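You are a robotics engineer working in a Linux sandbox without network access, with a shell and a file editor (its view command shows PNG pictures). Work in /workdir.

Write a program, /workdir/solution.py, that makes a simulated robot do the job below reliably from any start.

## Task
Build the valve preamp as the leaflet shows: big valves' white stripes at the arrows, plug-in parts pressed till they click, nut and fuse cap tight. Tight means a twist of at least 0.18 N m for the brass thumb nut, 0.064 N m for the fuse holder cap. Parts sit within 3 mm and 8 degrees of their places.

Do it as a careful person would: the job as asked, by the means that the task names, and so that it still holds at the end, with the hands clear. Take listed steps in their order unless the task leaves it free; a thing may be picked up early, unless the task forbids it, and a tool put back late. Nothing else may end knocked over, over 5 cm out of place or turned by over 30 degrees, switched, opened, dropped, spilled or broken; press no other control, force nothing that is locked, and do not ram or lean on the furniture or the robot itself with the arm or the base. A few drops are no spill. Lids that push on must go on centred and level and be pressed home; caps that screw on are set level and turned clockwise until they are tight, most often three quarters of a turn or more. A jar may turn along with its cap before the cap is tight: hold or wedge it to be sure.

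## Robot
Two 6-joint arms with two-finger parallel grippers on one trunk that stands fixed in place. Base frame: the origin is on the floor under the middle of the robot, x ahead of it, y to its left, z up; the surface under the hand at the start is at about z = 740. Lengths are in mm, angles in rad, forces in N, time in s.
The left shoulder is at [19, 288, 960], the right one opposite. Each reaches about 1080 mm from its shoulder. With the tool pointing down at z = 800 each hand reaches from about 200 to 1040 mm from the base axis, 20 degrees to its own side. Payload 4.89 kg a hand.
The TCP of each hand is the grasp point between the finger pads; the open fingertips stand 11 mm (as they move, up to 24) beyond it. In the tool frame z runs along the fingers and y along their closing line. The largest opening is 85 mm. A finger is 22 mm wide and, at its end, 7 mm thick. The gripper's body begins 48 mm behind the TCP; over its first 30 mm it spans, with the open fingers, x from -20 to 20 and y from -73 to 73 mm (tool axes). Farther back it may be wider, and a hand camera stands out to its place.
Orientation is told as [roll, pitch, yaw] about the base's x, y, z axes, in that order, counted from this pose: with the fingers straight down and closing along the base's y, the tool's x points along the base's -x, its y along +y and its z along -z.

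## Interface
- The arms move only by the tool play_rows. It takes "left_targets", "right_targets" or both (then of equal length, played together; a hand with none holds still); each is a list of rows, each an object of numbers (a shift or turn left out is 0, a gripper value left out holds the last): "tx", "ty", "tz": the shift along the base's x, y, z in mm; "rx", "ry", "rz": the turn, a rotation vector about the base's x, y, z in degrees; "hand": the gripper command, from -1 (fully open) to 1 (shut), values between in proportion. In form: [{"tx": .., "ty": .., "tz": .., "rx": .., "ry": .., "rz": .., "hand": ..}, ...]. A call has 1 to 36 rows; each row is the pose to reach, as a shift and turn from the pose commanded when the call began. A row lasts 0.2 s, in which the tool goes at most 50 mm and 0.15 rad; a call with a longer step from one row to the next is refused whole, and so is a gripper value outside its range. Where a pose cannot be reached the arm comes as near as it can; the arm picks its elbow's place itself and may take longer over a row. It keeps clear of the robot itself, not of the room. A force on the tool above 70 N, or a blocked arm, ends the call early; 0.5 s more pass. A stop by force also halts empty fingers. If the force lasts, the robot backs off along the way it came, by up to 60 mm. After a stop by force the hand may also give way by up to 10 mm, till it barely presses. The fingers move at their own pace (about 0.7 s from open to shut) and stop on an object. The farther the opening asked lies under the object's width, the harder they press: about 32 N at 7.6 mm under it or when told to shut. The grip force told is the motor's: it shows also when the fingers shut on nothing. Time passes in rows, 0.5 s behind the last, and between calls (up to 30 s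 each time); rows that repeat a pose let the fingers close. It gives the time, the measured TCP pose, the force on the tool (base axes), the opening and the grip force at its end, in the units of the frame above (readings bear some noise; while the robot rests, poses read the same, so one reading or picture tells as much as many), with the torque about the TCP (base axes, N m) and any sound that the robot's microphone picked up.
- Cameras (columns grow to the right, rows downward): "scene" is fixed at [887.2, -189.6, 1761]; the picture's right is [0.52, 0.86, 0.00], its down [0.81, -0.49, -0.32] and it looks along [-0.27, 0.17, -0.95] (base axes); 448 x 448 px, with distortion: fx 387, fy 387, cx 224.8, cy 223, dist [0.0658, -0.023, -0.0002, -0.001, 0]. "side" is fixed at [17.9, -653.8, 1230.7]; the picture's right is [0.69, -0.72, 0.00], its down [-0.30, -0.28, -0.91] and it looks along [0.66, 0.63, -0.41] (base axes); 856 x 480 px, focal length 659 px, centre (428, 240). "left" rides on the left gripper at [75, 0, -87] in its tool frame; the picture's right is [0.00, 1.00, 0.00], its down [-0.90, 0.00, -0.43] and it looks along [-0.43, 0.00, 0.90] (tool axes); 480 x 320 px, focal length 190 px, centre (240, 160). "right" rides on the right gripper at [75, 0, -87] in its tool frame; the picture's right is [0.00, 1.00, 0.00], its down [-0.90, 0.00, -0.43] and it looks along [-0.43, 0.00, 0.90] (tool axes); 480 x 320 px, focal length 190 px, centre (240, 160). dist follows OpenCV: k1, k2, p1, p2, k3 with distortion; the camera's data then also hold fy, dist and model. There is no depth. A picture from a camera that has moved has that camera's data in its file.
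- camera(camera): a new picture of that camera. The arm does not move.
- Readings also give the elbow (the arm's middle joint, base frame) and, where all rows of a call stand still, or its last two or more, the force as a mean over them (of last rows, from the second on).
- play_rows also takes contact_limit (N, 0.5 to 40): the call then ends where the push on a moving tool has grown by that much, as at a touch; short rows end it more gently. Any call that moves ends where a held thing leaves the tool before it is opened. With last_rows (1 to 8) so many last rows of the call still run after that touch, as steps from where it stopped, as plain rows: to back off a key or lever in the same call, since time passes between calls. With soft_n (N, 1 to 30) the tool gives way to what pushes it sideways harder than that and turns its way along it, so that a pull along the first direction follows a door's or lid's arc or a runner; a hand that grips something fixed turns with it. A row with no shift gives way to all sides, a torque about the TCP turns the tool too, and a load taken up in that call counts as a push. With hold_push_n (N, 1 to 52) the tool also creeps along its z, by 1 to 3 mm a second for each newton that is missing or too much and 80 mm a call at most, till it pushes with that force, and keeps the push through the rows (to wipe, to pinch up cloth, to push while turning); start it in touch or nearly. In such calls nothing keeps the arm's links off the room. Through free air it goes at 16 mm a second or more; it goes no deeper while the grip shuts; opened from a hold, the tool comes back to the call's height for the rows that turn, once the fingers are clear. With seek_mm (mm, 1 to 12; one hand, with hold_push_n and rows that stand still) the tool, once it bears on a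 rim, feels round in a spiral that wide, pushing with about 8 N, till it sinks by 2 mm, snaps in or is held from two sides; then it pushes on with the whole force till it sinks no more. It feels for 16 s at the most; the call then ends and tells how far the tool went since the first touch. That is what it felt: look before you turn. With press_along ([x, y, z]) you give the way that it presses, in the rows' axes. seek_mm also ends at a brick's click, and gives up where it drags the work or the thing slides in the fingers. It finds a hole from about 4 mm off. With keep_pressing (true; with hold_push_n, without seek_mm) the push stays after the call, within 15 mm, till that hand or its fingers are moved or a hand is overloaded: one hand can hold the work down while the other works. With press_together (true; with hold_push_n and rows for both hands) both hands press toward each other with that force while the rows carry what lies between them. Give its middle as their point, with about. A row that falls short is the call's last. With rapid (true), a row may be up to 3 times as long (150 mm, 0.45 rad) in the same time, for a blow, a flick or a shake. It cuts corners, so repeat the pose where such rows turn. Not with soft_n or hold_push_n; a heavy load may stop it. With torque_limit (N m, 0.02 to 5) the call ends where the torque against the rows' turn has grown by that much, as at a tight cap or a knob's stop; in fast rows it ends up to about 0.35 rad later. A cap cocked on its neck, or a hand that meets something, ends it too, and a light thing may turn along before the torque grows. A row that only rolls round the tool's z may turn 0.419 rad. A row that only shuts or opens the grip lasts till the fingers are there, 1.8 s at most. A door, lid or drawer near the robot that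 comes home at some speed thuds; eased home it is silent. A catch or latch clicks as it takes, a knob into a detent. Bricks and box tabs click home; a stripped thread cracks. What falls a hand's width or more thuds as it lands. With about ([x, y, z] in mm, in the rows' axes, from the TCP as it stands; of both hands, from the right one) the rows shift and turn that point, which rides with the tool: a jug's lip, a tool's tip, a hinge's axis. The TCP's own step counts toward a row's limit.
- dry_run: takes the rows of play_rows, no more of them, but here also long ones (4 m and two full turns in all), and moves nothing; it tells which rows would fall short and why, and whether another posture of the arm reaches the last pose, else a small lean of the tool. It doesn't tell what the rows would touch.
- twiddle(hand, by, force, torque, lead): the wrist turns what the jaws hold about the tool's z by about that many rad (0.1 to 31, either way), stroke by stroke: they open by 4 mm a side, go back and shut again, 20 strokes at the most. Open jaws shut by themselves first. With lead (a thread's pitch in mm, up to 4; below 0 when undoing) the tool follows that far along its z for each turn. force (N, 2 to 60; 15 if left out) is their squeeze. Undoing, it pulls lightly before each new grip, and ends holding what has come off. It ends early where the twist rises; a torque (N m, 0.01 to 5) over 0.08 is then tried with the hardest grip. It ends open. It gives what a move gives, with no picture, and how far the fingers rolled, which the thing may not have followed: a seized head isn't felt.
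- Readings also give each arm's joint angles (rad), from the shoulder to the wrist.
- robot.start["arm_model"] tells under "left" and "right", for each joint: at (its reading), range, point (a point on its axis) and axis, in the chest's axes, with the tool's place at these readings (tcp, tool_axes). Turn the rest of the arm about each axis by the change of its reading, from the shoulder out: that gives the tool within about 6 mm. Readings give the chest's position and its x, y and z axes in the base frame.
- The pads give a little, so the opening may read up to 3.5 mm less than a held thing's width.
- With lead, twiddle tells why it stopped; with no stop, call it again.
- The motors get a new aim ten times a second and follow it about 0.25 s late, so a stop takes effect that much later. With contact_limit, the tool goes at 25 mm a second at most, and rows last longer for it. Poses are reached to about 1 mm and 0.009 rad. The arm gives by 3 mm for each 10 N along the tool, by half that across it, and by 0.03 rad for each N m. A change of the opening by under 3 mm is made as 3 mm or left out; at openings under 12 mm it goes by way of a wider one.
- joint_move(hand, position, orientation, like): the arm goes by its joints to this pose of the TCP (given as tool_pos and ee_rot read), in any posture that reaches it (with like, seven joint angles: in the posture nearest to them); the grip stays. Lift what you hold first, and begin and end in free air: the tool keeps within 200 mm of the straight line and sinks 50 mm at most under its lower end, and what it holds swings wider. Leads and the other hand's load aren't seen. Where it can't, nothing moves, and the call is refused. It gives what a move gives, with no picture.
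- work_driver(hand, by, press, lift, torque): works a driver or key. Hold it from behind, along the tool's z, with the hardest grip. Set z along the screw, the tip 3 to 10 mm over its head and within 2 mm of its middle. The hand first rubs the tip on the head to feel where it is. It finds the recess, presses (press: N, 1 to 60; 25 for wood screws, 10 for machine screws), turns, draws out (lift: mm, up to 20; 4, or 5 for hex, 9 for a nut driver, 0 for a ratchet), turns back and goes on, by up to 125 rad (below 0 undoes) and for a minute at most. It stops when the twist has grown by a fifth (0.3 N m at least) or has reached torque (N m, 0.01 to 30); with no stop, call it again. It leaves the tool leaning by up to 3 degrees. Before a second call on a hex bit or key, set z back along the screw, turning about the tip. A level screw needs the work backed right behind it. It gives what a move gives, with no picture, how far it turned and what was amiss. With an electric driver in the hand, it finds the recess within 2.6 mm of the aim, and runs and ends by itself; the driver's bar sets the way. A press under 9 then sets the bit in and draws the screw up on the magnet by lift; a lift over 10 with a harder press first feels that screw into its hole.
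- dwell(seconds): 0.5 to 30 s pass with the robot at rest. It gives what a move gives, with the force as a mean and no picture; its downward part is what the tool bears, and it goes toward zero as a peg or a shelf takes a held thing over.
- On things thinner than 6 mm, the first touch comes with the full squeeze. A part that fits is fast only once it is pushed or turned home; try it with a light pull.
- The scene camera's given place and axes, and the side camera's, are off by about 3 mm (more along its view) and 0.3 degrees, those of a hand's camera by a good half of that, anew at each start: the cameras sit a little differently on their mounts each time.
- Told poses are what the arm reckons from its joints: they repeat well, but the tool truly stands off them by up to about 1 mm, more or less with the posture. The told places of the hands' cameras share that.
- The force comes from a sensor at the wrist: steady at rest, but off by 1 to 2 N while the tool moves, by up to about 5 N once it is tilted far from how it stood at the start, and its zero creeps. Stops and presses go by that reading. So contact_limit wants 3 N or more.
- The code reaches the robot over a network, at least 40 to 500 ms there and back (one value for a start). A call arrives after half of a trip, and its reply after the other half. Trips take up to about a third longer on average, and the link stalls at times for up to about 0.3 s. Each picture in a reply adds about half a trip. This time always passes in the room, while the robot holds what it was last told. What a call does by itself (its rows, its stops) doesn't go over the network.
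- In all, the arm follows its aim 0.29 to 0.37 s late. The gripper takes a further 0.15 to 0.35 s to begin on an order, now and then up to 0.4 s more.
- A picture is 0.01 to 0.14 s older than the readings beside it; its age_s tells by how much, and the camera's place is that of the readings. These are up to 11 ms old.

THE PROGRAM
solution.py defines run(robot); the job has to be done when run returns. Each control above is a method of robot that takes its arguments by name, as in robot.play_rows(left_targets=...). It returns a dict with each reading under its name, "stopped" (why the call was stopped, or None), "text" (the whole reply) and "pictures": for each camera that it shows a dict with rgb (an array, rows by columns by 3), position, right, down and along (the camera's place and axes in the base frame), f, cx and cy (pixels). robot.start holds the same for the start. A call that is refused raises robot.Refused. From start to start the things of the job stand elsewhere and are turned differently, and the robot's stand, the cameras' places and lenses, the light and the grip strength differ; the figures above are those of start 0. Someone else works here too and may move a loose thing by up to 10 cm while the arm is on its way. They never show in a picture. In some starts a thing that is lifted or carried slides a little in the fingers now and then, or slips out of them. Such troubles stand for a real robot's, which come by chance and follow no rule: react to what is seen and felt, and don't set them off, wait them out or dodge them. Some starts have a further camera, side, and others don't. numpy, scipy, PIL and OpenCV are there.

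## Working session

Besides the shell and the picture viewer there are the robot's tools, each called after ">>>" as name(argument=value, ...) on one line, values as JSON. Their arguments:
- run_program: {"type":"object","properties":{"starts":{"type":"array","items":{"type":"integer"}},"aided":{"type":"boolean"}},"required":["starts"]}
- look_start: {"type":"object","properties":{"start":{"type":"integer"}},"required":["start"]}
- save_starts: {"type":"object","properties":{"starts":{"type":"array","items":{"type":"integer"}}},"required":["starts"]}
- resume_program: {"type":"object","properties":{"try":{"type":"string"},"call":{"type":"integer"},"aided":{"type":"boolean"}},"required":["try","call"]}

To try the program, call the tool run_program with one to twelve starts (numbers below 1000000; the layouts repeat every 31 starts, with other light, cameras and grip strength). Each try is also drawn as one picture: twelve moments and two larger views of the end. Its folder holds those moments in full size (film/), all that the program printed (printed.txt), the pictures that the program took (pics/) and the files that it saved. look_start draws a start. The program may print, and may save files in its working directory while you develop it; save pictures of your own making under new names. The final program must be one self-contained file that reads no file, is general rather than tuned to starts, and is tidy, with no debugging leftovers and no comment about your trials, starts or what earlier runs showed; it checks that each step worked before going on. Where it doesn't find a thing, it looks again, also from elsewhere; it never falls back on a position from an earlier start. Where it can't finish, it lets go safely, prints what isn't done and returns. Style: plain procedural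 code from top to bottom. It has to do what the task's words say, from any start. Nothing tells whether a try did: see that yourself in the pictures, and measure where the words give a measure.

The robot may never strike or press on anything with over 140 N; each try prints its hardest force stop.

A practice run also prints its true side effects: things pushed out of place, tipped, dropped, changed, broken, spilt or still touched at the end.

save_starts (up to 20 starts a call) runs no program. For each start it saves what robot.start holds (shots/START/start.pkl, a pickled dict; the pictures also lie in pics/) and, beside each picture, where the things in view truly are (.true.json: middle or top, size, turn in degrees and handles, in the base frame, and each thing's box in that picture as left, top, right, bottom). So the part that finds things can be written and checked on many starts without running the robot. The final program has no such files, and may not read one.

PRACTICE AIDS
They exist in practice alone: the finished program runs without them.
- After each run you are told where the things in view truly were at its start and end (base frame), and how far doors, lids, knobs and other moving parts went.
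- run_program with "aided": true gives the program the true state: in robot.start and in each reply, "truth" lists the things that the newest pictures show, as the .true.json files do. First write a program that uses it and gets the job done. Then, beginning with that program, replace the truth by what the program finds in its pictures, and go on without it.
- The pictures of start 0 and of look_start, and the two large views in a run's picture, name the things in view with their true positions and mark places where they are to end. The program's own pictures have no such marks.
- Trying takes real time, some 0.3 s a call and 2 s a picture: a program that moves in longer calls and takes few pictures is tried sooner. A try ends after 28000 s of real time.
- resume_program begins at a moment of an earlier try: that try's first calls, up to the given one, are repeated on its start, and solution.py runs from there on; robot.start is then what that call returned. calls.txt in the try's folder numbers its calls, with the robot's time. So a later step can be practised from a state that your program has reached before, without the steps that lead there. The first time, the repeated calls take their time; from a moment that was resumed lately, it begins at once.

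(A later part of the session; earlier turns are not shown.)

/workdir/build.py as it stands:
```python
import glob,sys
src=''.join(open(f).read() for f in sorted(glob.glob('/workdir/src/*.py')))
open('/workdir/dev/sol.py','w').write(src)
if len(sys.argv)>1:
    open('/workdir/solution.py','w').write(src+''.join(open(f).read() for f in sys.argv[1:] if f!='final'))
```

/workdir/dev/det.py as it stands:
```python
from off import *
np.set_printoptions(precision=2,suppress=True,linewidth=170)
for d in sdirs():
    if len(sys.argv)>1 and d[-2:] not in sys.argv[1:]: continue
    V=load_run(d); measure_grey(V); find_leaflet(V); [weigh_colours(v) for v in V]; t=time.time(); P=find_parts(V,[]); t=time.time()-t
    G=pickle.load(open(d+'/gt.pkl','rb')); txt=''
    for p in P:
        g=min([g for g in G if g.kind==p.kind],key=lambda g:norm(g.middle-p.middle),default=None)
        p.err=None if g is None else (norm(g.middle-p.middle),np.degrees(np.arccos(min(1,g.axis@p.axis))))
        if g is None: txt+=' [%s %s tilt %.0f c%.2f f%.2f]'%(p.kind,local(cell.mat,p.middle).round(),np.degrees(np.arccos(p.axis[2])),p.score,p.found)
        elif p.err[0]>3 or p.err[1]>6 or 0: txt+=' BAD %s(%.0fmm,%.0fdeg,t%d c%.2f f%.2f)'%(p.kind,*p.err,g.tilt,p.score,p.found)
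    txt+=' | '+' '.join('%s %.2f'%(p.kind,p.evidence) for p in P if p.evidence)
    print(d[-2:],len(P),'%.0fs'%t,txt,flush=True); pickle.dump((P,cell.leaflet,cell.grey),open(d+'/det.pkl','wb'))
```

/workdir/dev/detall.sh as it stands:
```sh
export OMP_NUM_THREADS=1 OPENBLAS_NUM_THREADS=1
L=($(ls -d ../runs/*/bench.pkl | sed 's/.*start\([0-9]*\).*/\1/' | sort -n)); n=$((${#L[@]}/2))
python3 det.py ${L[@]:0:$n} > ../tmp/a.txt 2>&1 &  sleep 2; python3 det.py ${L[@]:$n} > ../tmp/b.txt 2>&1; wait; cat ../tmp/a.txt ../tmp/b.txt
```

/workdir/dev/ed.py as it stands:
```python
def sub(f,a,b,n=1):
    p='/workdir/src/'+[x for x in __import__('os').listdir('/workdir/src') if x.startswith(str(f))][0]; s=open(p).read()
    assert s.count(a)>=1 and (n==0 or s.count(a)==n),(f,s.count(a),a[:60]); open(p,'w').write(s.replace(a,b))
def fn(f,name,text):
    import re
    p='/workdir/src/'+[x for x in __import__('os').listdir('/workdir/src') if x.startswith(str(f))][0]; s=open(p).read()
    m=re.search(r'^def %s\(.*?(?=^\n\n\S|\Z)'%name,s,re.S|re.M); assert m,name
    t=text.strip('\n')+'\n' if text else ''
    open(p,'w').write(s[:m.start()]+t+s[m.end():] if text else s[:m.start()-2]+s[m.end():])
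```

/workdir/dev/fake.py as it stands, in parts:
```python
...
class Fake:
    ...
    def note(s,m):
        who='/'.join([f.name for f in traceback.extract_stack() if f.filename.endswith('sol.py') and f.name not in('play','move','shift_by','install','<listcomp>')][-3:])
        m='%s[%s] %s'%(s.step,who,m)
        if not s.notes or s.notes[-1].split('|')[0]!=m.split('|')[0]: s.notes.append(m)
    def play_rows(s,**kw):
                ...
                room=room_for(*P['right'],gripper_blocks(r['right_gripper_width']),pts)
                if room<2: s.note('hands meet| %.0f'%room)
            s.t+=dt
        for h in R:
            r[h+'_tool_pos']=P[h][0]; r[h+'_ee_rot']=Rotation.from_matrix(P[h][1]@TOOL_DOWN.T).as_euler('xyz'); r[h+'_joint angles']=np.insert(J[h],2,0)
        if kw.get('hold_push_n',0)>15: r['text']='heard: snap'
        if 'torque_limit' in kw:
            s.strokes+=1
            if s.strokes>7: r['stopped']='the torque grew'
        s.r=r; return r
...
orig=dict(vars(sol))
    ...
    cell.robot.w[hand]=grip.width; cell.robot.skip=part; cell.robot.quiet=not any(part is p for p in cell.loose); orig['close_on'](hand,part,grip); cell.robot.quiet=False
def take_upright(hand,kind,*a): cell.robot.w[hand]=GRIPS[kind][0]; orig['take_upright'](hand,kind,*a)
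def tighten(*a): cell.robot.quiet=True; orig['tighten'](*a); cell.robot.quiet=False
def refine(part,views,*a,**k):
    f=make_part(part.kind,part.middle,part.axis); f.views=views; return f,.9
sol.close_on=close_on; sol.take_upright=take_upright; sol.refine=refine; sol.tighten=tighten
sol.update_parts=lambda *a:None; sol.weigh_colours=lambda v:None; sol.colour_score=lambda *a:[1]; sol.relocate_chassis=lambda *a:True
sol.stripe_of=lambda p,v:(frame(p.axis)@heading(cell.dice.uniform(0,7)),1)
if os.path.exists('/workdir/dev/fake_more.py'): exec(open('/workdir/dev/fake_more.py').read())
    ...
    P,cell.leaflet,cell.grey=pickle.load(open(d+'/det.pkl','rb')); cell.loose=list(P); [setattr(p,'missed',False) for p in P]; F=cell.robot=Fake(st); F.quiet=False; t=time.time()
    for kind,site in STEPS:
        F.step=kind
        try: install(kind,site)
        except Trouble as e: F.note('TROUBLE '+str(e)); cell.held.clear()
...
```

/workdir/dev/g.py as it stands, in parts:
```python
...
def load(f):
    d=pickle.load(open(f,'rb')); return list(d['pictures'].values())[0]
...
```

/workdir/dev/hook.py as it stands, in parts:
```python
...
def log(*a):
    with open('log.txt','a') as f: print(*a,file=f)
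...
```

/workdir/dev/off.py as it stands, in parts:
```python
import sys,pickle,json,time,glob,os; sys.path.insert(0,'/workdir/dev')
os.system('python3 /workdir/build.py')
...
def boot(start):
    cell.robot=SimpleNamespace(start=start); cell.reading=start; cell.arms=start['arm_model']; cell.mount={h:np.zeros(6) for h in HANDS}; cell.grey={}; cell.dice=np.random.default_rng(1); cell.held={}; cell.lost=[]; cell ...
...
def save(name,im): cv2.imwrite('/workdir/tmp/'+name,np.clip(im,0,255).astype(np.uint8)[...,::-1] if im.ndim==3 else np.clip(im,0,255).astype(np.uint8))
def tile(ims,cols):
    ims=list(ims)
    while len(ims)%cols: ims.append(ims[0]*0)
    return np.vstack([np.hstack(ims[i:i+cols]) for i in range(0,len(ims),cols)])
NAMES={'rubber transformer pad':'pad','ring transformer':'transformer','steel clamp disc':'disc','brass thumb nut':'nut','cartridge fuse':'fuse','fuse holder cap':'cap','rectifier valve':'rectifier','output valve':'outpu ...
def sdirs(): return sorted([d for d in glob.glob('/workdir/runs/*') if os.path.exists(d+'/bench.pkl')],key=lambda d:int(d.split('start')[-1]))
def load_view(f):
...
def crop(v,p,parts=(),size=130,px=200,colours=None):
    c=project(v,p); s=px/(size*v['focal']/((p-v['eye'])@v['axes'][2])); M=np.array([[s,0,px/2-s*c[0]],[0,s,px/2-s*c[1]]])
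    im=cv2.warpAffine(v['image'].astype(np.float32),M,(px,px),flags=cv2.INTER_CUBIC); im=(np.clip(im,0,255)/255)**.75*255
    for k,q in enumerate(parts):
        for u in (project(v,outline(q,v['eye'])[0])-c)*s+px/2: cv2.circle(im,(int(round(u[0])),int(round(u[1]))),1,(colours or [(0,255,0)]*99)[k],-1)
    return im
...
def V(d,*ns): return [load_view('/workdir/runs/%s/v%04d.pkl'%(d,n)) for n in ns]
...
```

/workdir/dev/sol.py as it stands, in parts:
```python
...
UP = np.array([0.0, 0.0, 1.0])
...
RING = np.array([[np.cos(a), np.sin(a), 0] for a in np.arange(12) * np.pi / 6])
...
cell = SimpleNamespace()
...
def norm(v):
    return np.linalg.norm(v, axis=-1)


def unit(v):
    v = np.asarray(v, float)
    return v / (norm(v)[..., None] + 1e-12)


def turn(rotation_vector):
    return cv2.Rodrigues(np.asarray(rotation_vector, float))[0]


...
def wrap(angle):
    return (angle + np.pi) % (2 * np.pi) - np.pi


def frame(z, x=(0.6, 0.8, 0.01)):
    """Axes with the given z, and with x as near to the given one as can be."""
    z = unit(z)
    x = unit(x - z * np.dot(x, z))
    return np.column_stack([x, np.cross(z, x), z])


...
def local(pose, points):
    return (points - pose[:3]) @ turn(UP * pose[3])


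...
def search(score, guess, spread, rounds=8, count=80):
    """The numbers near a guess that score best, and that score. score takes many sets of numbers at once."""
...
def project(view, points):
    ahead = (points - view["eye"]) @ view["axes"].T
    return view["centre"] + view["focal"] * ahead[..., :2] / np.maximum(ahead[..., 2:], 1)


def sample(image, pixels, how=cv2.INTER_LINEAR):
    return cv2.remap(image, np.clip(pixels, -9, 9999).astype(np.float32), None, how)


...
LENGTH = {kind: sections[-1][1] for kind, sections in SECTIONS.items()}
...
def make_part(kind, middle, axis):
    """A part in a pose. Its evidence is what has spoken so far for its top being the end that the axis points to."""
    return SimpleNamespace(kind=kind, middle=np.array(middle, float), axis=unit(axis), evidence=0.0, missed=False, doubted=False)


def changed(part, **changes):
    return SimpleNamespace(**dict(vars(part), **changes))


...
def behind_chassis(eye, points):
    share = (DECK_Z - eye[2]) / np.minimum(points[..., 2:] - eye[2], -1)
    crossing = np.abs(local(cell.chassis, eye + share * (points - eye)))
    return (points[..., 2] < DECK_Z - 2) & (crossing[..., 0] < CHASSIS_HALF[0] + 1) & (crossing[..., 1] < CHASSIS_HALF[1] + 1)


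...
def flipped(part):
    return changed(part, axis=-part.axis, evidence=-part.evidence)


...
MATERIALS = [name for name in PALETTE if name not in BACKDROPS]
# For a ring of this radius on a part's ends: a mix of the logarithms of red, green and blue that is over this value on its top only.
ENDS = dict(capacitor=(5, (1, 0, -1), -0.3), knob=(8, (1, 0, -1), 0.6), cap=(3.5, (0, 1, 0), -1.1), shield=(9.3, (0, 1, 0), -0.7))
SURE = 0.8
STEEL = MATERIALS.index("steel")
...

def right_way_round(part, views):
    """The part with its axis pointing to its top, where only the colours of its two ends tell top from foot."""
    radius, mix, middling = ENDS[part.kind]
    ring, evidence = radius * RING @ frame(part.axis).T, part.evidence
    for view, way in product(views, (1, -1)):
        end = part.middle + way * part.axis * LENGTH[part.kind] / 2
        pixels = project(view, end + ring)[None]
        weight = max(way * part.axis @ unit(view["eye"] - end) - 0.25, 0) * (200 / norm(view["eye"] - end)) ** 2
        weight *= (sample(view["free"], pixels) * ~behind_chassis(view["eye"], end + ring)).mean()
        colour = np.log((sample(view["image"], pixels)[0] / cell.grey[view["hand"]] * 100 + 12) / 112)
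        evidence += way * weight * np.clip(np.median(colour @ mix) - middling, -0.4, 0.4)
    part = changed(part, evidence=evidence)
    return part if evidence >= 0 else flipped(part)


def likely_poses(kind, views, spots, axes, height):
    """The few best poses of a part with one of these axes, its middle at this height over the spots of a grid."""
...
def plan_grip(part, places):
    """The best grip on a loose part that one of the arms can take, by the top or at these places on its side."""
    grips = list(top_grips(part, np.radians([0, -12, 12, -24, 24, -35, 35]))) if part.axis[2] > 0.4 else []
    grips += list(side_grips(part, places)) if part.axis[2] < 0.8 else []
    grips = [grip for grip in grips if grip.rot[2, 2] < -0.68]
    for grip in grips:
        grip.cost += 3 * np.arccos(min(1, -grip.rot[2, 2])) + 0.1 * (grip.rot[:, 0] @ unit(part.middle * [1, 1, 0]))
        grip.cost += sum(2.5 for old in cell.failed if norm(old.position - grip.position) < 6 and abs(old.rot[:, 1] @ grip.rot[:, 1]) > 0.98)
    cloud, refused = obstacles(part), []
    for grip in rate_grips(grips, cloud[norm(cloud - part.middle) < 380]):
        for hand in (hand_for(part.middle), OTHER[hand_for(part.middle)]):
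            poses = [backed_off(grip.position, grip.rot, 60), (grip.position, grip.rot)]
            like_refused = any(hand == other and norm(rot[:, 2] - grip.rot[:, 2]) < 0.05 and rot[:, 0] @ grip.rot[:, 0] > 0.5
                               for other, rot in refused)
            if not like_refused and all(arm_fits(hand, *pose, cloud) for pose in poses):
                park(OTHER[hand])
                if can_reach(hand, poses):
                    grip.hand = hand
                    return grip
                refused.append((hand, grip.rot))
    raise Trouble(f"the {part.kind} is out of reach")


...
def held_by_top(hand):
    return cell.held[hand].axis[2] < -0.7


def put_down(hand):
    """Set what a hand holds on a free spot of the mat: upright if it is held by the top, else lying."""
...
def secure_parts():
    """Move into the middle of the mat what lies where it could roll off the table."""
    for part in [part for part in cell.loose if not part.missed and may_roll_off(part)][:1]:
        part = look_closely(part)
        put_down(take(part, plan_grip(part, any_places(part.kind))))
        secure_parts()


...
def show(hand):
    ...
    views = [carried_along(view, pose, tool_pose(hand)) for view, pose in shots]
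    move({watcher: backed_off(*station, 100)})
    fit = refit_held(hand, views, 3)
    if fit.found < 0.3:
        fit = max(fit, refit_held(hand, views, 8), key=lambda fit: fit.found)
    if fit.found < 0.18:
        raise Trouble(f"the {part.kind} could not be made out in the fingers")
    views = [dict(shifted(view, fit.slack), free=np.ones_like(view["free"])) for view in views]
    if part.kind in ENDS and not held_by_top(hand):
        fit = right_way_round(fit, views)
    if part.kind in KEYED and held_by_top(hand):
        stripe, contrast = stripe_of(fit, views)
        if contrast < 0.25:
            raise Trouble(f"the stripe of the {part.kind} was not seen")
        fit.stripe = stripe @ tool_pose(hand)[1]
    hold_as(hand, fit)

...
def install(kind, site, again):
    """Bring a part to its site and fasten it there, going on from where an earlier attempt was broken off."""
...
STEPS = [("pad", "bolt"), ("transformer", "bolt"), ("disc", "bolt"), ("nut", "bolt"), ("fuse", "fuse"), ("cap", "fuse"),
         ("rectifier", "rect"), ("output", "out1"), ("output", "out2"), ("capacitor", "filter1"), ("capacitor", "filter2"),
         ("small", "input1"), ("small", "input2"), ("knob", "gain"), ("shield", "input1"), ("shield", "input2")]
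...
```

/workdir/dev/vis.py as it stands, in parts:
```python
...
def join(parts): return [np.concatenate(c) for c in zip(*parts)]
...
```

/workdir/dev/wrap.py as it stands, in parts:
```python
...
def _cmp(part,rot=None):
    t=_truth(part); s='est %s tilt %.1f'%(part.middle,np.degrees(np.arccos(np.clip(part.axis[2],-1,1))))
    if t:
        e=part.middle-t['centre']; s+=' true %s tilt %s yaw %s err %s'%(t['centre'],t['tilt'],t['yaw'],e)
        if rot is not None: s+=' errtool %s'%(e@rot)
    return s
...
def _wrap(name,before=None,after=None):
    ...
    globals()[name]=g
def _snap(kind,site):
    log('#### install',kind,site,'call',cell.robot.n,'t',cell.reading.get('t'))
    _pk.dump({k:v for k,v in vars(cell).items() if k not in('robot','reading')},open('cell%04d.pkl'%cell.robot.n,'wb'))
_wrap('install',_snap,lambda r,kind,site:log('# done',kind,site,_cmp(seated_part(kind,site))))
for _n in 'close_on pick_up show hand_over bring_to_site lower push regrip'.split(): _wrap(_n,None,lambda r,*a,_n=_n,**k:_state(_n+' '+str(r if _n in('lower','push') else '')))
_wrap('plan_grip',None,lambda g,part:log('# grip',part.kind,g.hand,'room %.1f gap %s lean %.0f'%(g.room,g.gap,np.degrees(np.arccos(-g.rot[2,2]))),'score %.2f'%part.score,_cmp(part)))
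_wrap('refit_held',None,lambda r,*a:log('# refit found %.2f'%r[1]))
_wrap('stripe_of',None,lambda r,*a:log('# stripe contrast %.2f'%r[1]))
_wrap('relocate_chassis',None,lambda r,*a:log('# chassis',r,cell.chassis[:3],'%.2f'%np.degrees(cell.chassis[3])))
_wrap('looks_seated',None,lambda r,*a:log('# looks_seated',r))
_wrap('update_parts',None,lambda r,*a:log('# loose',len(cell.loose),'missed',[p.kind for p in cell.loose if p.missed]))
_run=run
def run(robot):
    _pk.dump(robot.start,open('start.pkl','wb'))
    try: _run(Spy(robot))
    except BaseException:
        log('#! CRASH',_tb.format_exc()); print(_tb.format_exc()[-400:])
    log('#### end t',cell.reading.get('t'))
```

```bash
cd /workdir && cat > dev/t17.py <<'E'
from off import *
import re
for d in sdirs():
    b=pickle.load(open(d+'/bench.pkl','rb')); P=pickle.load(open(d+'/det.pkl','rb'))[0]
    t=[(p.kind,local(b['mat'],p.middle)[:2].round().tolist(),(p.axis@turn(UP*b['mat'][3]))[:2].round(1).tolist()) for p in P if p.evidence]
    if t: print(d[-2:],t)
ims=[]
for d in('012_start62','012_start64'):
    L=open('/workdir/runs/%s/log.txt'%d).read().split('#### install ')
    blk=[b for b in L if b.startswith('small') and 'hand_over' in b][0]
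    boot(pickle.load(open('/workdir/runs/%s/start.pkl'%d,'rb'))); cell.mount=pickle.load(open('/workdir/runs/%s/cell0071.pkl'%d,'rb'))['mount'] if os.path.exists('/workdir/runs/%s/cell0071.pkl'%d) else cell.mount
    ns=[int(x) for x in re.findall(r'^(\d+) camera',blk,re.M)][:8]; print(ns)
    for v in V(d,*ns):
        T=[t for t in v['truth'] if 'small' in t['name'] and t['tilt']>20]
        if T: ims.append(crop(v,np.array(T[0]['centre']),size=85,px=150))
save('a.png',tile(ims,8))
E
cd dev; python3 t17.py
```

```text
62 [('knob', [-39.0, -185.0], [0.1, -1.0])]
63 [('capacitor', [-332.0, 204.0], [-0.0, -1.0])]
65 [('shield', [319.0, 203.0], [-0.1, 1.0]), ('cap', [-21.0, -182.0], [-0.0, -1.0])]
66 [('capacitor', [-95.0, 201.0], [0.0, -1.0])]
67 [('shield', [369.0, 204.0], [-0.1, 1.0]), ('shield', [221.0, 196.0], [-0.0, 1.0])]
69 [('cap', [17.0, -193.0], [-0.0, -1.0])]
70 [('capacitor', [-155.0, -203.0], [0.0, -1.0]), ('cap', [20.0, -185.0], [0.2, -1.0])]
77 [('cap', [10.0, -192.0], [-0.1, -1.0])]
80 [('capacitor', [-175.0, 188.0], [0.0, 1.0])]
81 [('shield', [245.0, -101.0], [-0.9, 0.4])]
[628, 630, 632, 637, 645, 647, 649, 651]
[602, 604, 606, 609, 617, 619, 621, 623]
```

View /workdir/tmp/a.png

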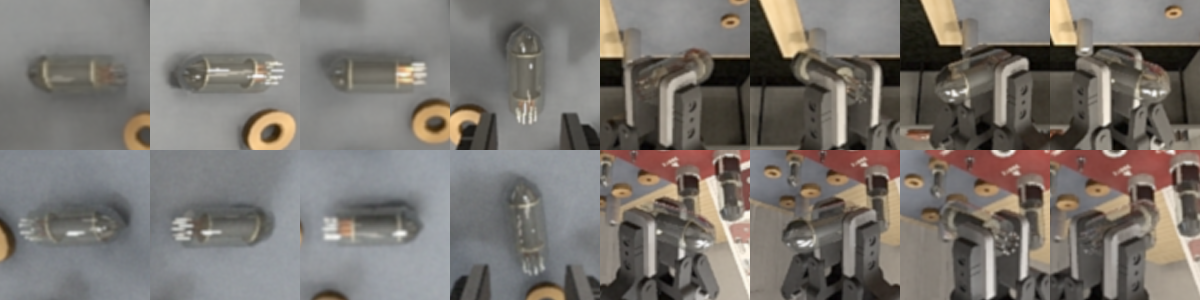

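```bash
cd /workdir && python3 - <<'E'
import sys; sys.path.insert(0,'/workdir/dev')
from ed import *
sub(50,'''# For a ring of this radius on a part's ends: a mix of the logarithms of red, green and blue that is over this value on its top only.
ENDS = dict(capacitor=(5, (1, 0, -1), -0.3), knob=(8, (1, 0, -1), 0.6), cap=(3.5, (0, 1, 0), -1.1), shield=(9.3, (0, 1, 0), -0.7))
''','''# To tell a part's ends apart: the radius of a ring, how deep it lies under each end (in glass),
# and a mix of the logarithms of red, green and blue that is over the last value at the top only.
ENDS = dict(capacitor=(5, 0, (1, 0, -1), -0.3), knob=(8, 0, (1, 0, -1), 0.6), cap=(3.5, 0, (0, 1, 0), -1.1),
            shield=(9.3, 0, (0, 1, 0), -0.7), small=(3.5, 14, (-1, 0, 0), 0.2))
''')
fn(50,'right_way_round','''
def right_way_round(part, views):
    """The part with its axis pointing to its top, where only the colours of its two ends tell top from foot."""
    radius, depth, mix, middling = ENDS[part.kind]
    evidence = part.evidence
    for view, way in product(views, (1, -1)):
        end, outward = part.middle + way * part.axis * LENGTH[part.kind] / 2, way * part.axis
        points = np.concatenate([end + radius * RING @ frame(outward).T - d * outward for d in np.linspace(0, depth, 6)])
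        pixels, facing = project(view, points)[None], 0.5 if depth else outward @ unit(view["eye"] - end) - 0.25
        weight = max(facing, 0) * (200 / norm(view["eye"] - end)) ** 2
        weight *= (sample(view["free"], pixels) * ~behind_chassis(view["eye"], points)).mean()
        colour = np.log((sample(view["image"], pixels)[0].mean(0) / cell.grey[view["hand"]] * 100 + 12) / 112)
        evidence += way * weight * np.clip(colour @ mix - middling, -0.4, 0.4)
    part = changed(part, evidence=evidence)
    return part if evidence >= 0 else flipped(part)
''')
sub(75,'if part.kind in ENDS and not held_by_top(hand):','if part.kind in ENDS and part.kind != "small" and not held_by_top(hand):')
s=open('dev/wrap.py').read()
s=s.replace("def _snap(kind,site):","def _snap(kind,site,again):").replace("lambda r,kind,site:log('# done'","lambda r,kind,site,again:log('# done'")
s=s.replace("lambda g,part:log('# grip'","lambda g,part,pl:log('# grip'").replace("'score %.2f'%part.score,","'score %.2f ev %.2f'%(part.score,part.evidence),")
s=s.replace("%r[1]))\n_wrap('stripe_of'","%r.found))\n_wrap('stripe_of'")
s=s.replace("_wrap('looks_seated',None,lambda r,*a:log('# looks_seated',r))","_wrap('sits_in_place',None,lambda r,*a:log('# sits',r))\n_wrap('stripe_error',None,lambda r,*a:log('# stripe_error %.1f'%np.degrees(r)))\n_wrap('put_down',None,lambda r,*a:log('# put_down',_cmp(r)))\n_wrap('right_way_round',None,lambda r,p,v:v[0].get('foreign') and log('# way round %.2f -> %.2f flipped'%(p.evidence,r.evidence),r.axis@p.axis<0))")
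s=s.replace("'close_on pick_up show","'close_on take show")
s=s.replace("""_wrap('relocate_chassis',None,lambda r,*a:log('# chassis',r,""","""_fe=fit_edges
def fit_edges(*a,**k):
    r=_fe(*a,**k); cell.last_found=r[1]; return r
_wrap('relocate_chassis',None,lambda r,*a:log('# chassis %.2f'%cell.last_found,""")
s=s.replace("_run=run\n","""_wrap('take_stock',None,lambda r:_pk.dump(dict(chassis=cell.chassis,mat=cell.mat,mount=cell.mount),open('bench.pkl','wb')))
_run=run
""")
open('dev/wrap.py','w').write(s)
s=open('dev/fake.py').read()
s=s.replace("f=make_part(part.kind,part.middle,part.axis); f.views=views; return f,.9","return changed(part,found=.9,slack=np.zeros(3))")
s=s.replace("sol.stripe_of=","sol.right_way_round=lambda p,v:p; sol.stripe_of=")
s=s.replace("""    for kind,site in STEPS:
        F.step=kind
        try: install(kind,site)""","""    F.step='secure'; secure_parts()
    for kind,site in STEPS:
        F.step=kind
        try: install(kind,site,False)""")
s=s.replace("if s.strokes>7: r['stopped']='the torque grew'","if s.strokes>7: r['stopped']='the torque grew'; r[h+'_torque']=[0,0,s.strokes*.3]")
s=s.replace("def take_upright(","def put_down(h): cell.robot.note('put_down'); r=orig['put_down'](h); return r\nsol.put_down=put_down\ndef take_upright(")
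open('dev/fake.py','w').write(s)
E
cd dev; sed -i "s/return sorted(\[d for d in glob.glob('\/workdir\/runs\/\*') if/return sorted([d for d in glob.glob('\/workdir\/runs\/01[01]*') if/" off.py; sed -i 's#../runs/\*/bench.pkl#../runs/01[01]*/bench.pkl#' detall.sh; (python3 det.py 62 64 81 & sleep 2; python3 fake.py 85 80; wait) 2>&1 | grep -v -E "^   (pad|disc)\[seat/lower" | cut -c1-170;  python3 fake.py 81 | cut -c1-170
```

```text
62 16 15s  [knob [ -39. -185.    6.] tilt 85 c1.89 f0.41] BAD small(3mm,3deg,t90 c1.16 f0.30) | knob 0.16 small 0.51
64 16 21s  [knob [ -49. -156.    9.] tilt 0 c2.16 f0.44] BAD small(5mm,6deg,t90 c1.23 f0.32) | small 0.40
81 16 16s  BAD shield(1mm,179deg,t90 c1.80 f0.34) [knob [-220.   32.    9.] tilt 0 c2.48 f0.55] | shield 0.08 small 0.37
80 sim 1017 real 75
   output[pick_up] put_down
85 sim 944 real 57
   secure[secure_parts] put_down
   secure[secure_parts/put_down/feel_towards] hits right| -2 at [385.8 295.9 771.2]
81 sim 1045 real 64
   pad[seat/lower/feel_towards] hits left| -3 at [573.4 -94.8 815. ]
   disc[seat/lower/feel_towards] hits left| -1 at [573.4 -94.8 848.2]
   output[pick_up] put_down
```

```bash
cd /workdir && python3 - <<'E'
s=open('dev/wrap.py').read()
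s=s.replace("_run=run\n","""_ts=take_stock
def take_stock():
    import fcntl
    while True:
        for i in range(7):
            f=open('/workdir/tmp/slot%d'%i,'w')
            try: fcntl.flock(f,fcntl.LOCK_EX|fcntl.LOCK_NB)
            except OSError: f.close(); continue
            try: return _ts()
            finally: f.close()
        __import__('select').select([],[],[],3)
_run=run
""")
open('dev/wrap.py','w').write(s)
E
cat > dev/rep.py <<'E'
# rep.py NNN : compact report of a batch
import sys,glob,re
for d in sorted(glob.glob('/workdir/runs/%s_*'%sys.argv[1])):
    try: L=open(d+'/log.txt').read().split('\n')
    except OSError: continue
    out=[]; step=''; st=[]; ch=[]; rf=[]
    for i,l in enumerate(L):
        if l.startswith('#### install'): step=l.split()[3]+':'+l.split()[2][:5]
        m=re.match(r'(\d+) ',l)
        if m: n=m.group(1)
        if l.startswith('#!'): out.append('%s@%s %s'%(step,n,l[14:]))
        if re.search('heard: (?!snap)',l): out.append('%s@%s %s'%(step,n,re.search('heard: [^\']*',l).group(0)))
        if l.startswith('# sits False') or l.startswith('# put_down') or l.startswith('# regrip') or 'flipped True' in l: out.append('%s@%s %s'%(step,n,l[2:14]))
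        if 'STOP' in l and not re.search('as much as was asked|torque grew|rose to the torque|sank and bears',l): out.append('%s@%s %s'%(step,n,l[l.index('STOP'):][:130]))
        if 'out of reach' in l and 'dry_run' not in l and not l.startswith('#'): out.append('%s@%s short:%s'%(step,n,l.split()[1]))
        if l.startswith('# stripe_error'): st.append(l.split()[-1])
        if l.startswith('# done') and step[-5:] in('recti','outpu') and 'yaw' in l: st[-1]+='/%d'%((float(re.search(r'yaw (\S+)',l).group(1))-cy+180)%360-180)
        if l.startswith('# chassis'): cy=float(l.split()[-1]); ch.append(float(l.split()[2]))
        if l.startswith('# refit'): rf.append(float(l.split()[-1]))
    print(d.split('start')[-1],'L%d'%(int(d.split('start')[-1])%31),[l for l in L if l.startswith('#### end')][-1:],'stripe',' '.join(st),'minfound chassis',min(ch,default=0),'refit',min(rf,default=0))
    last=None
    for o in out:
        if re.sub(r'@\d+','',o)!=last: print('    ',o)
        last=re.sub(r'@\d+','',o)
E
python3 build.py dev/hook.py dev/wrap.py && python3 -c "import solution"
```

```text
(no output)
```

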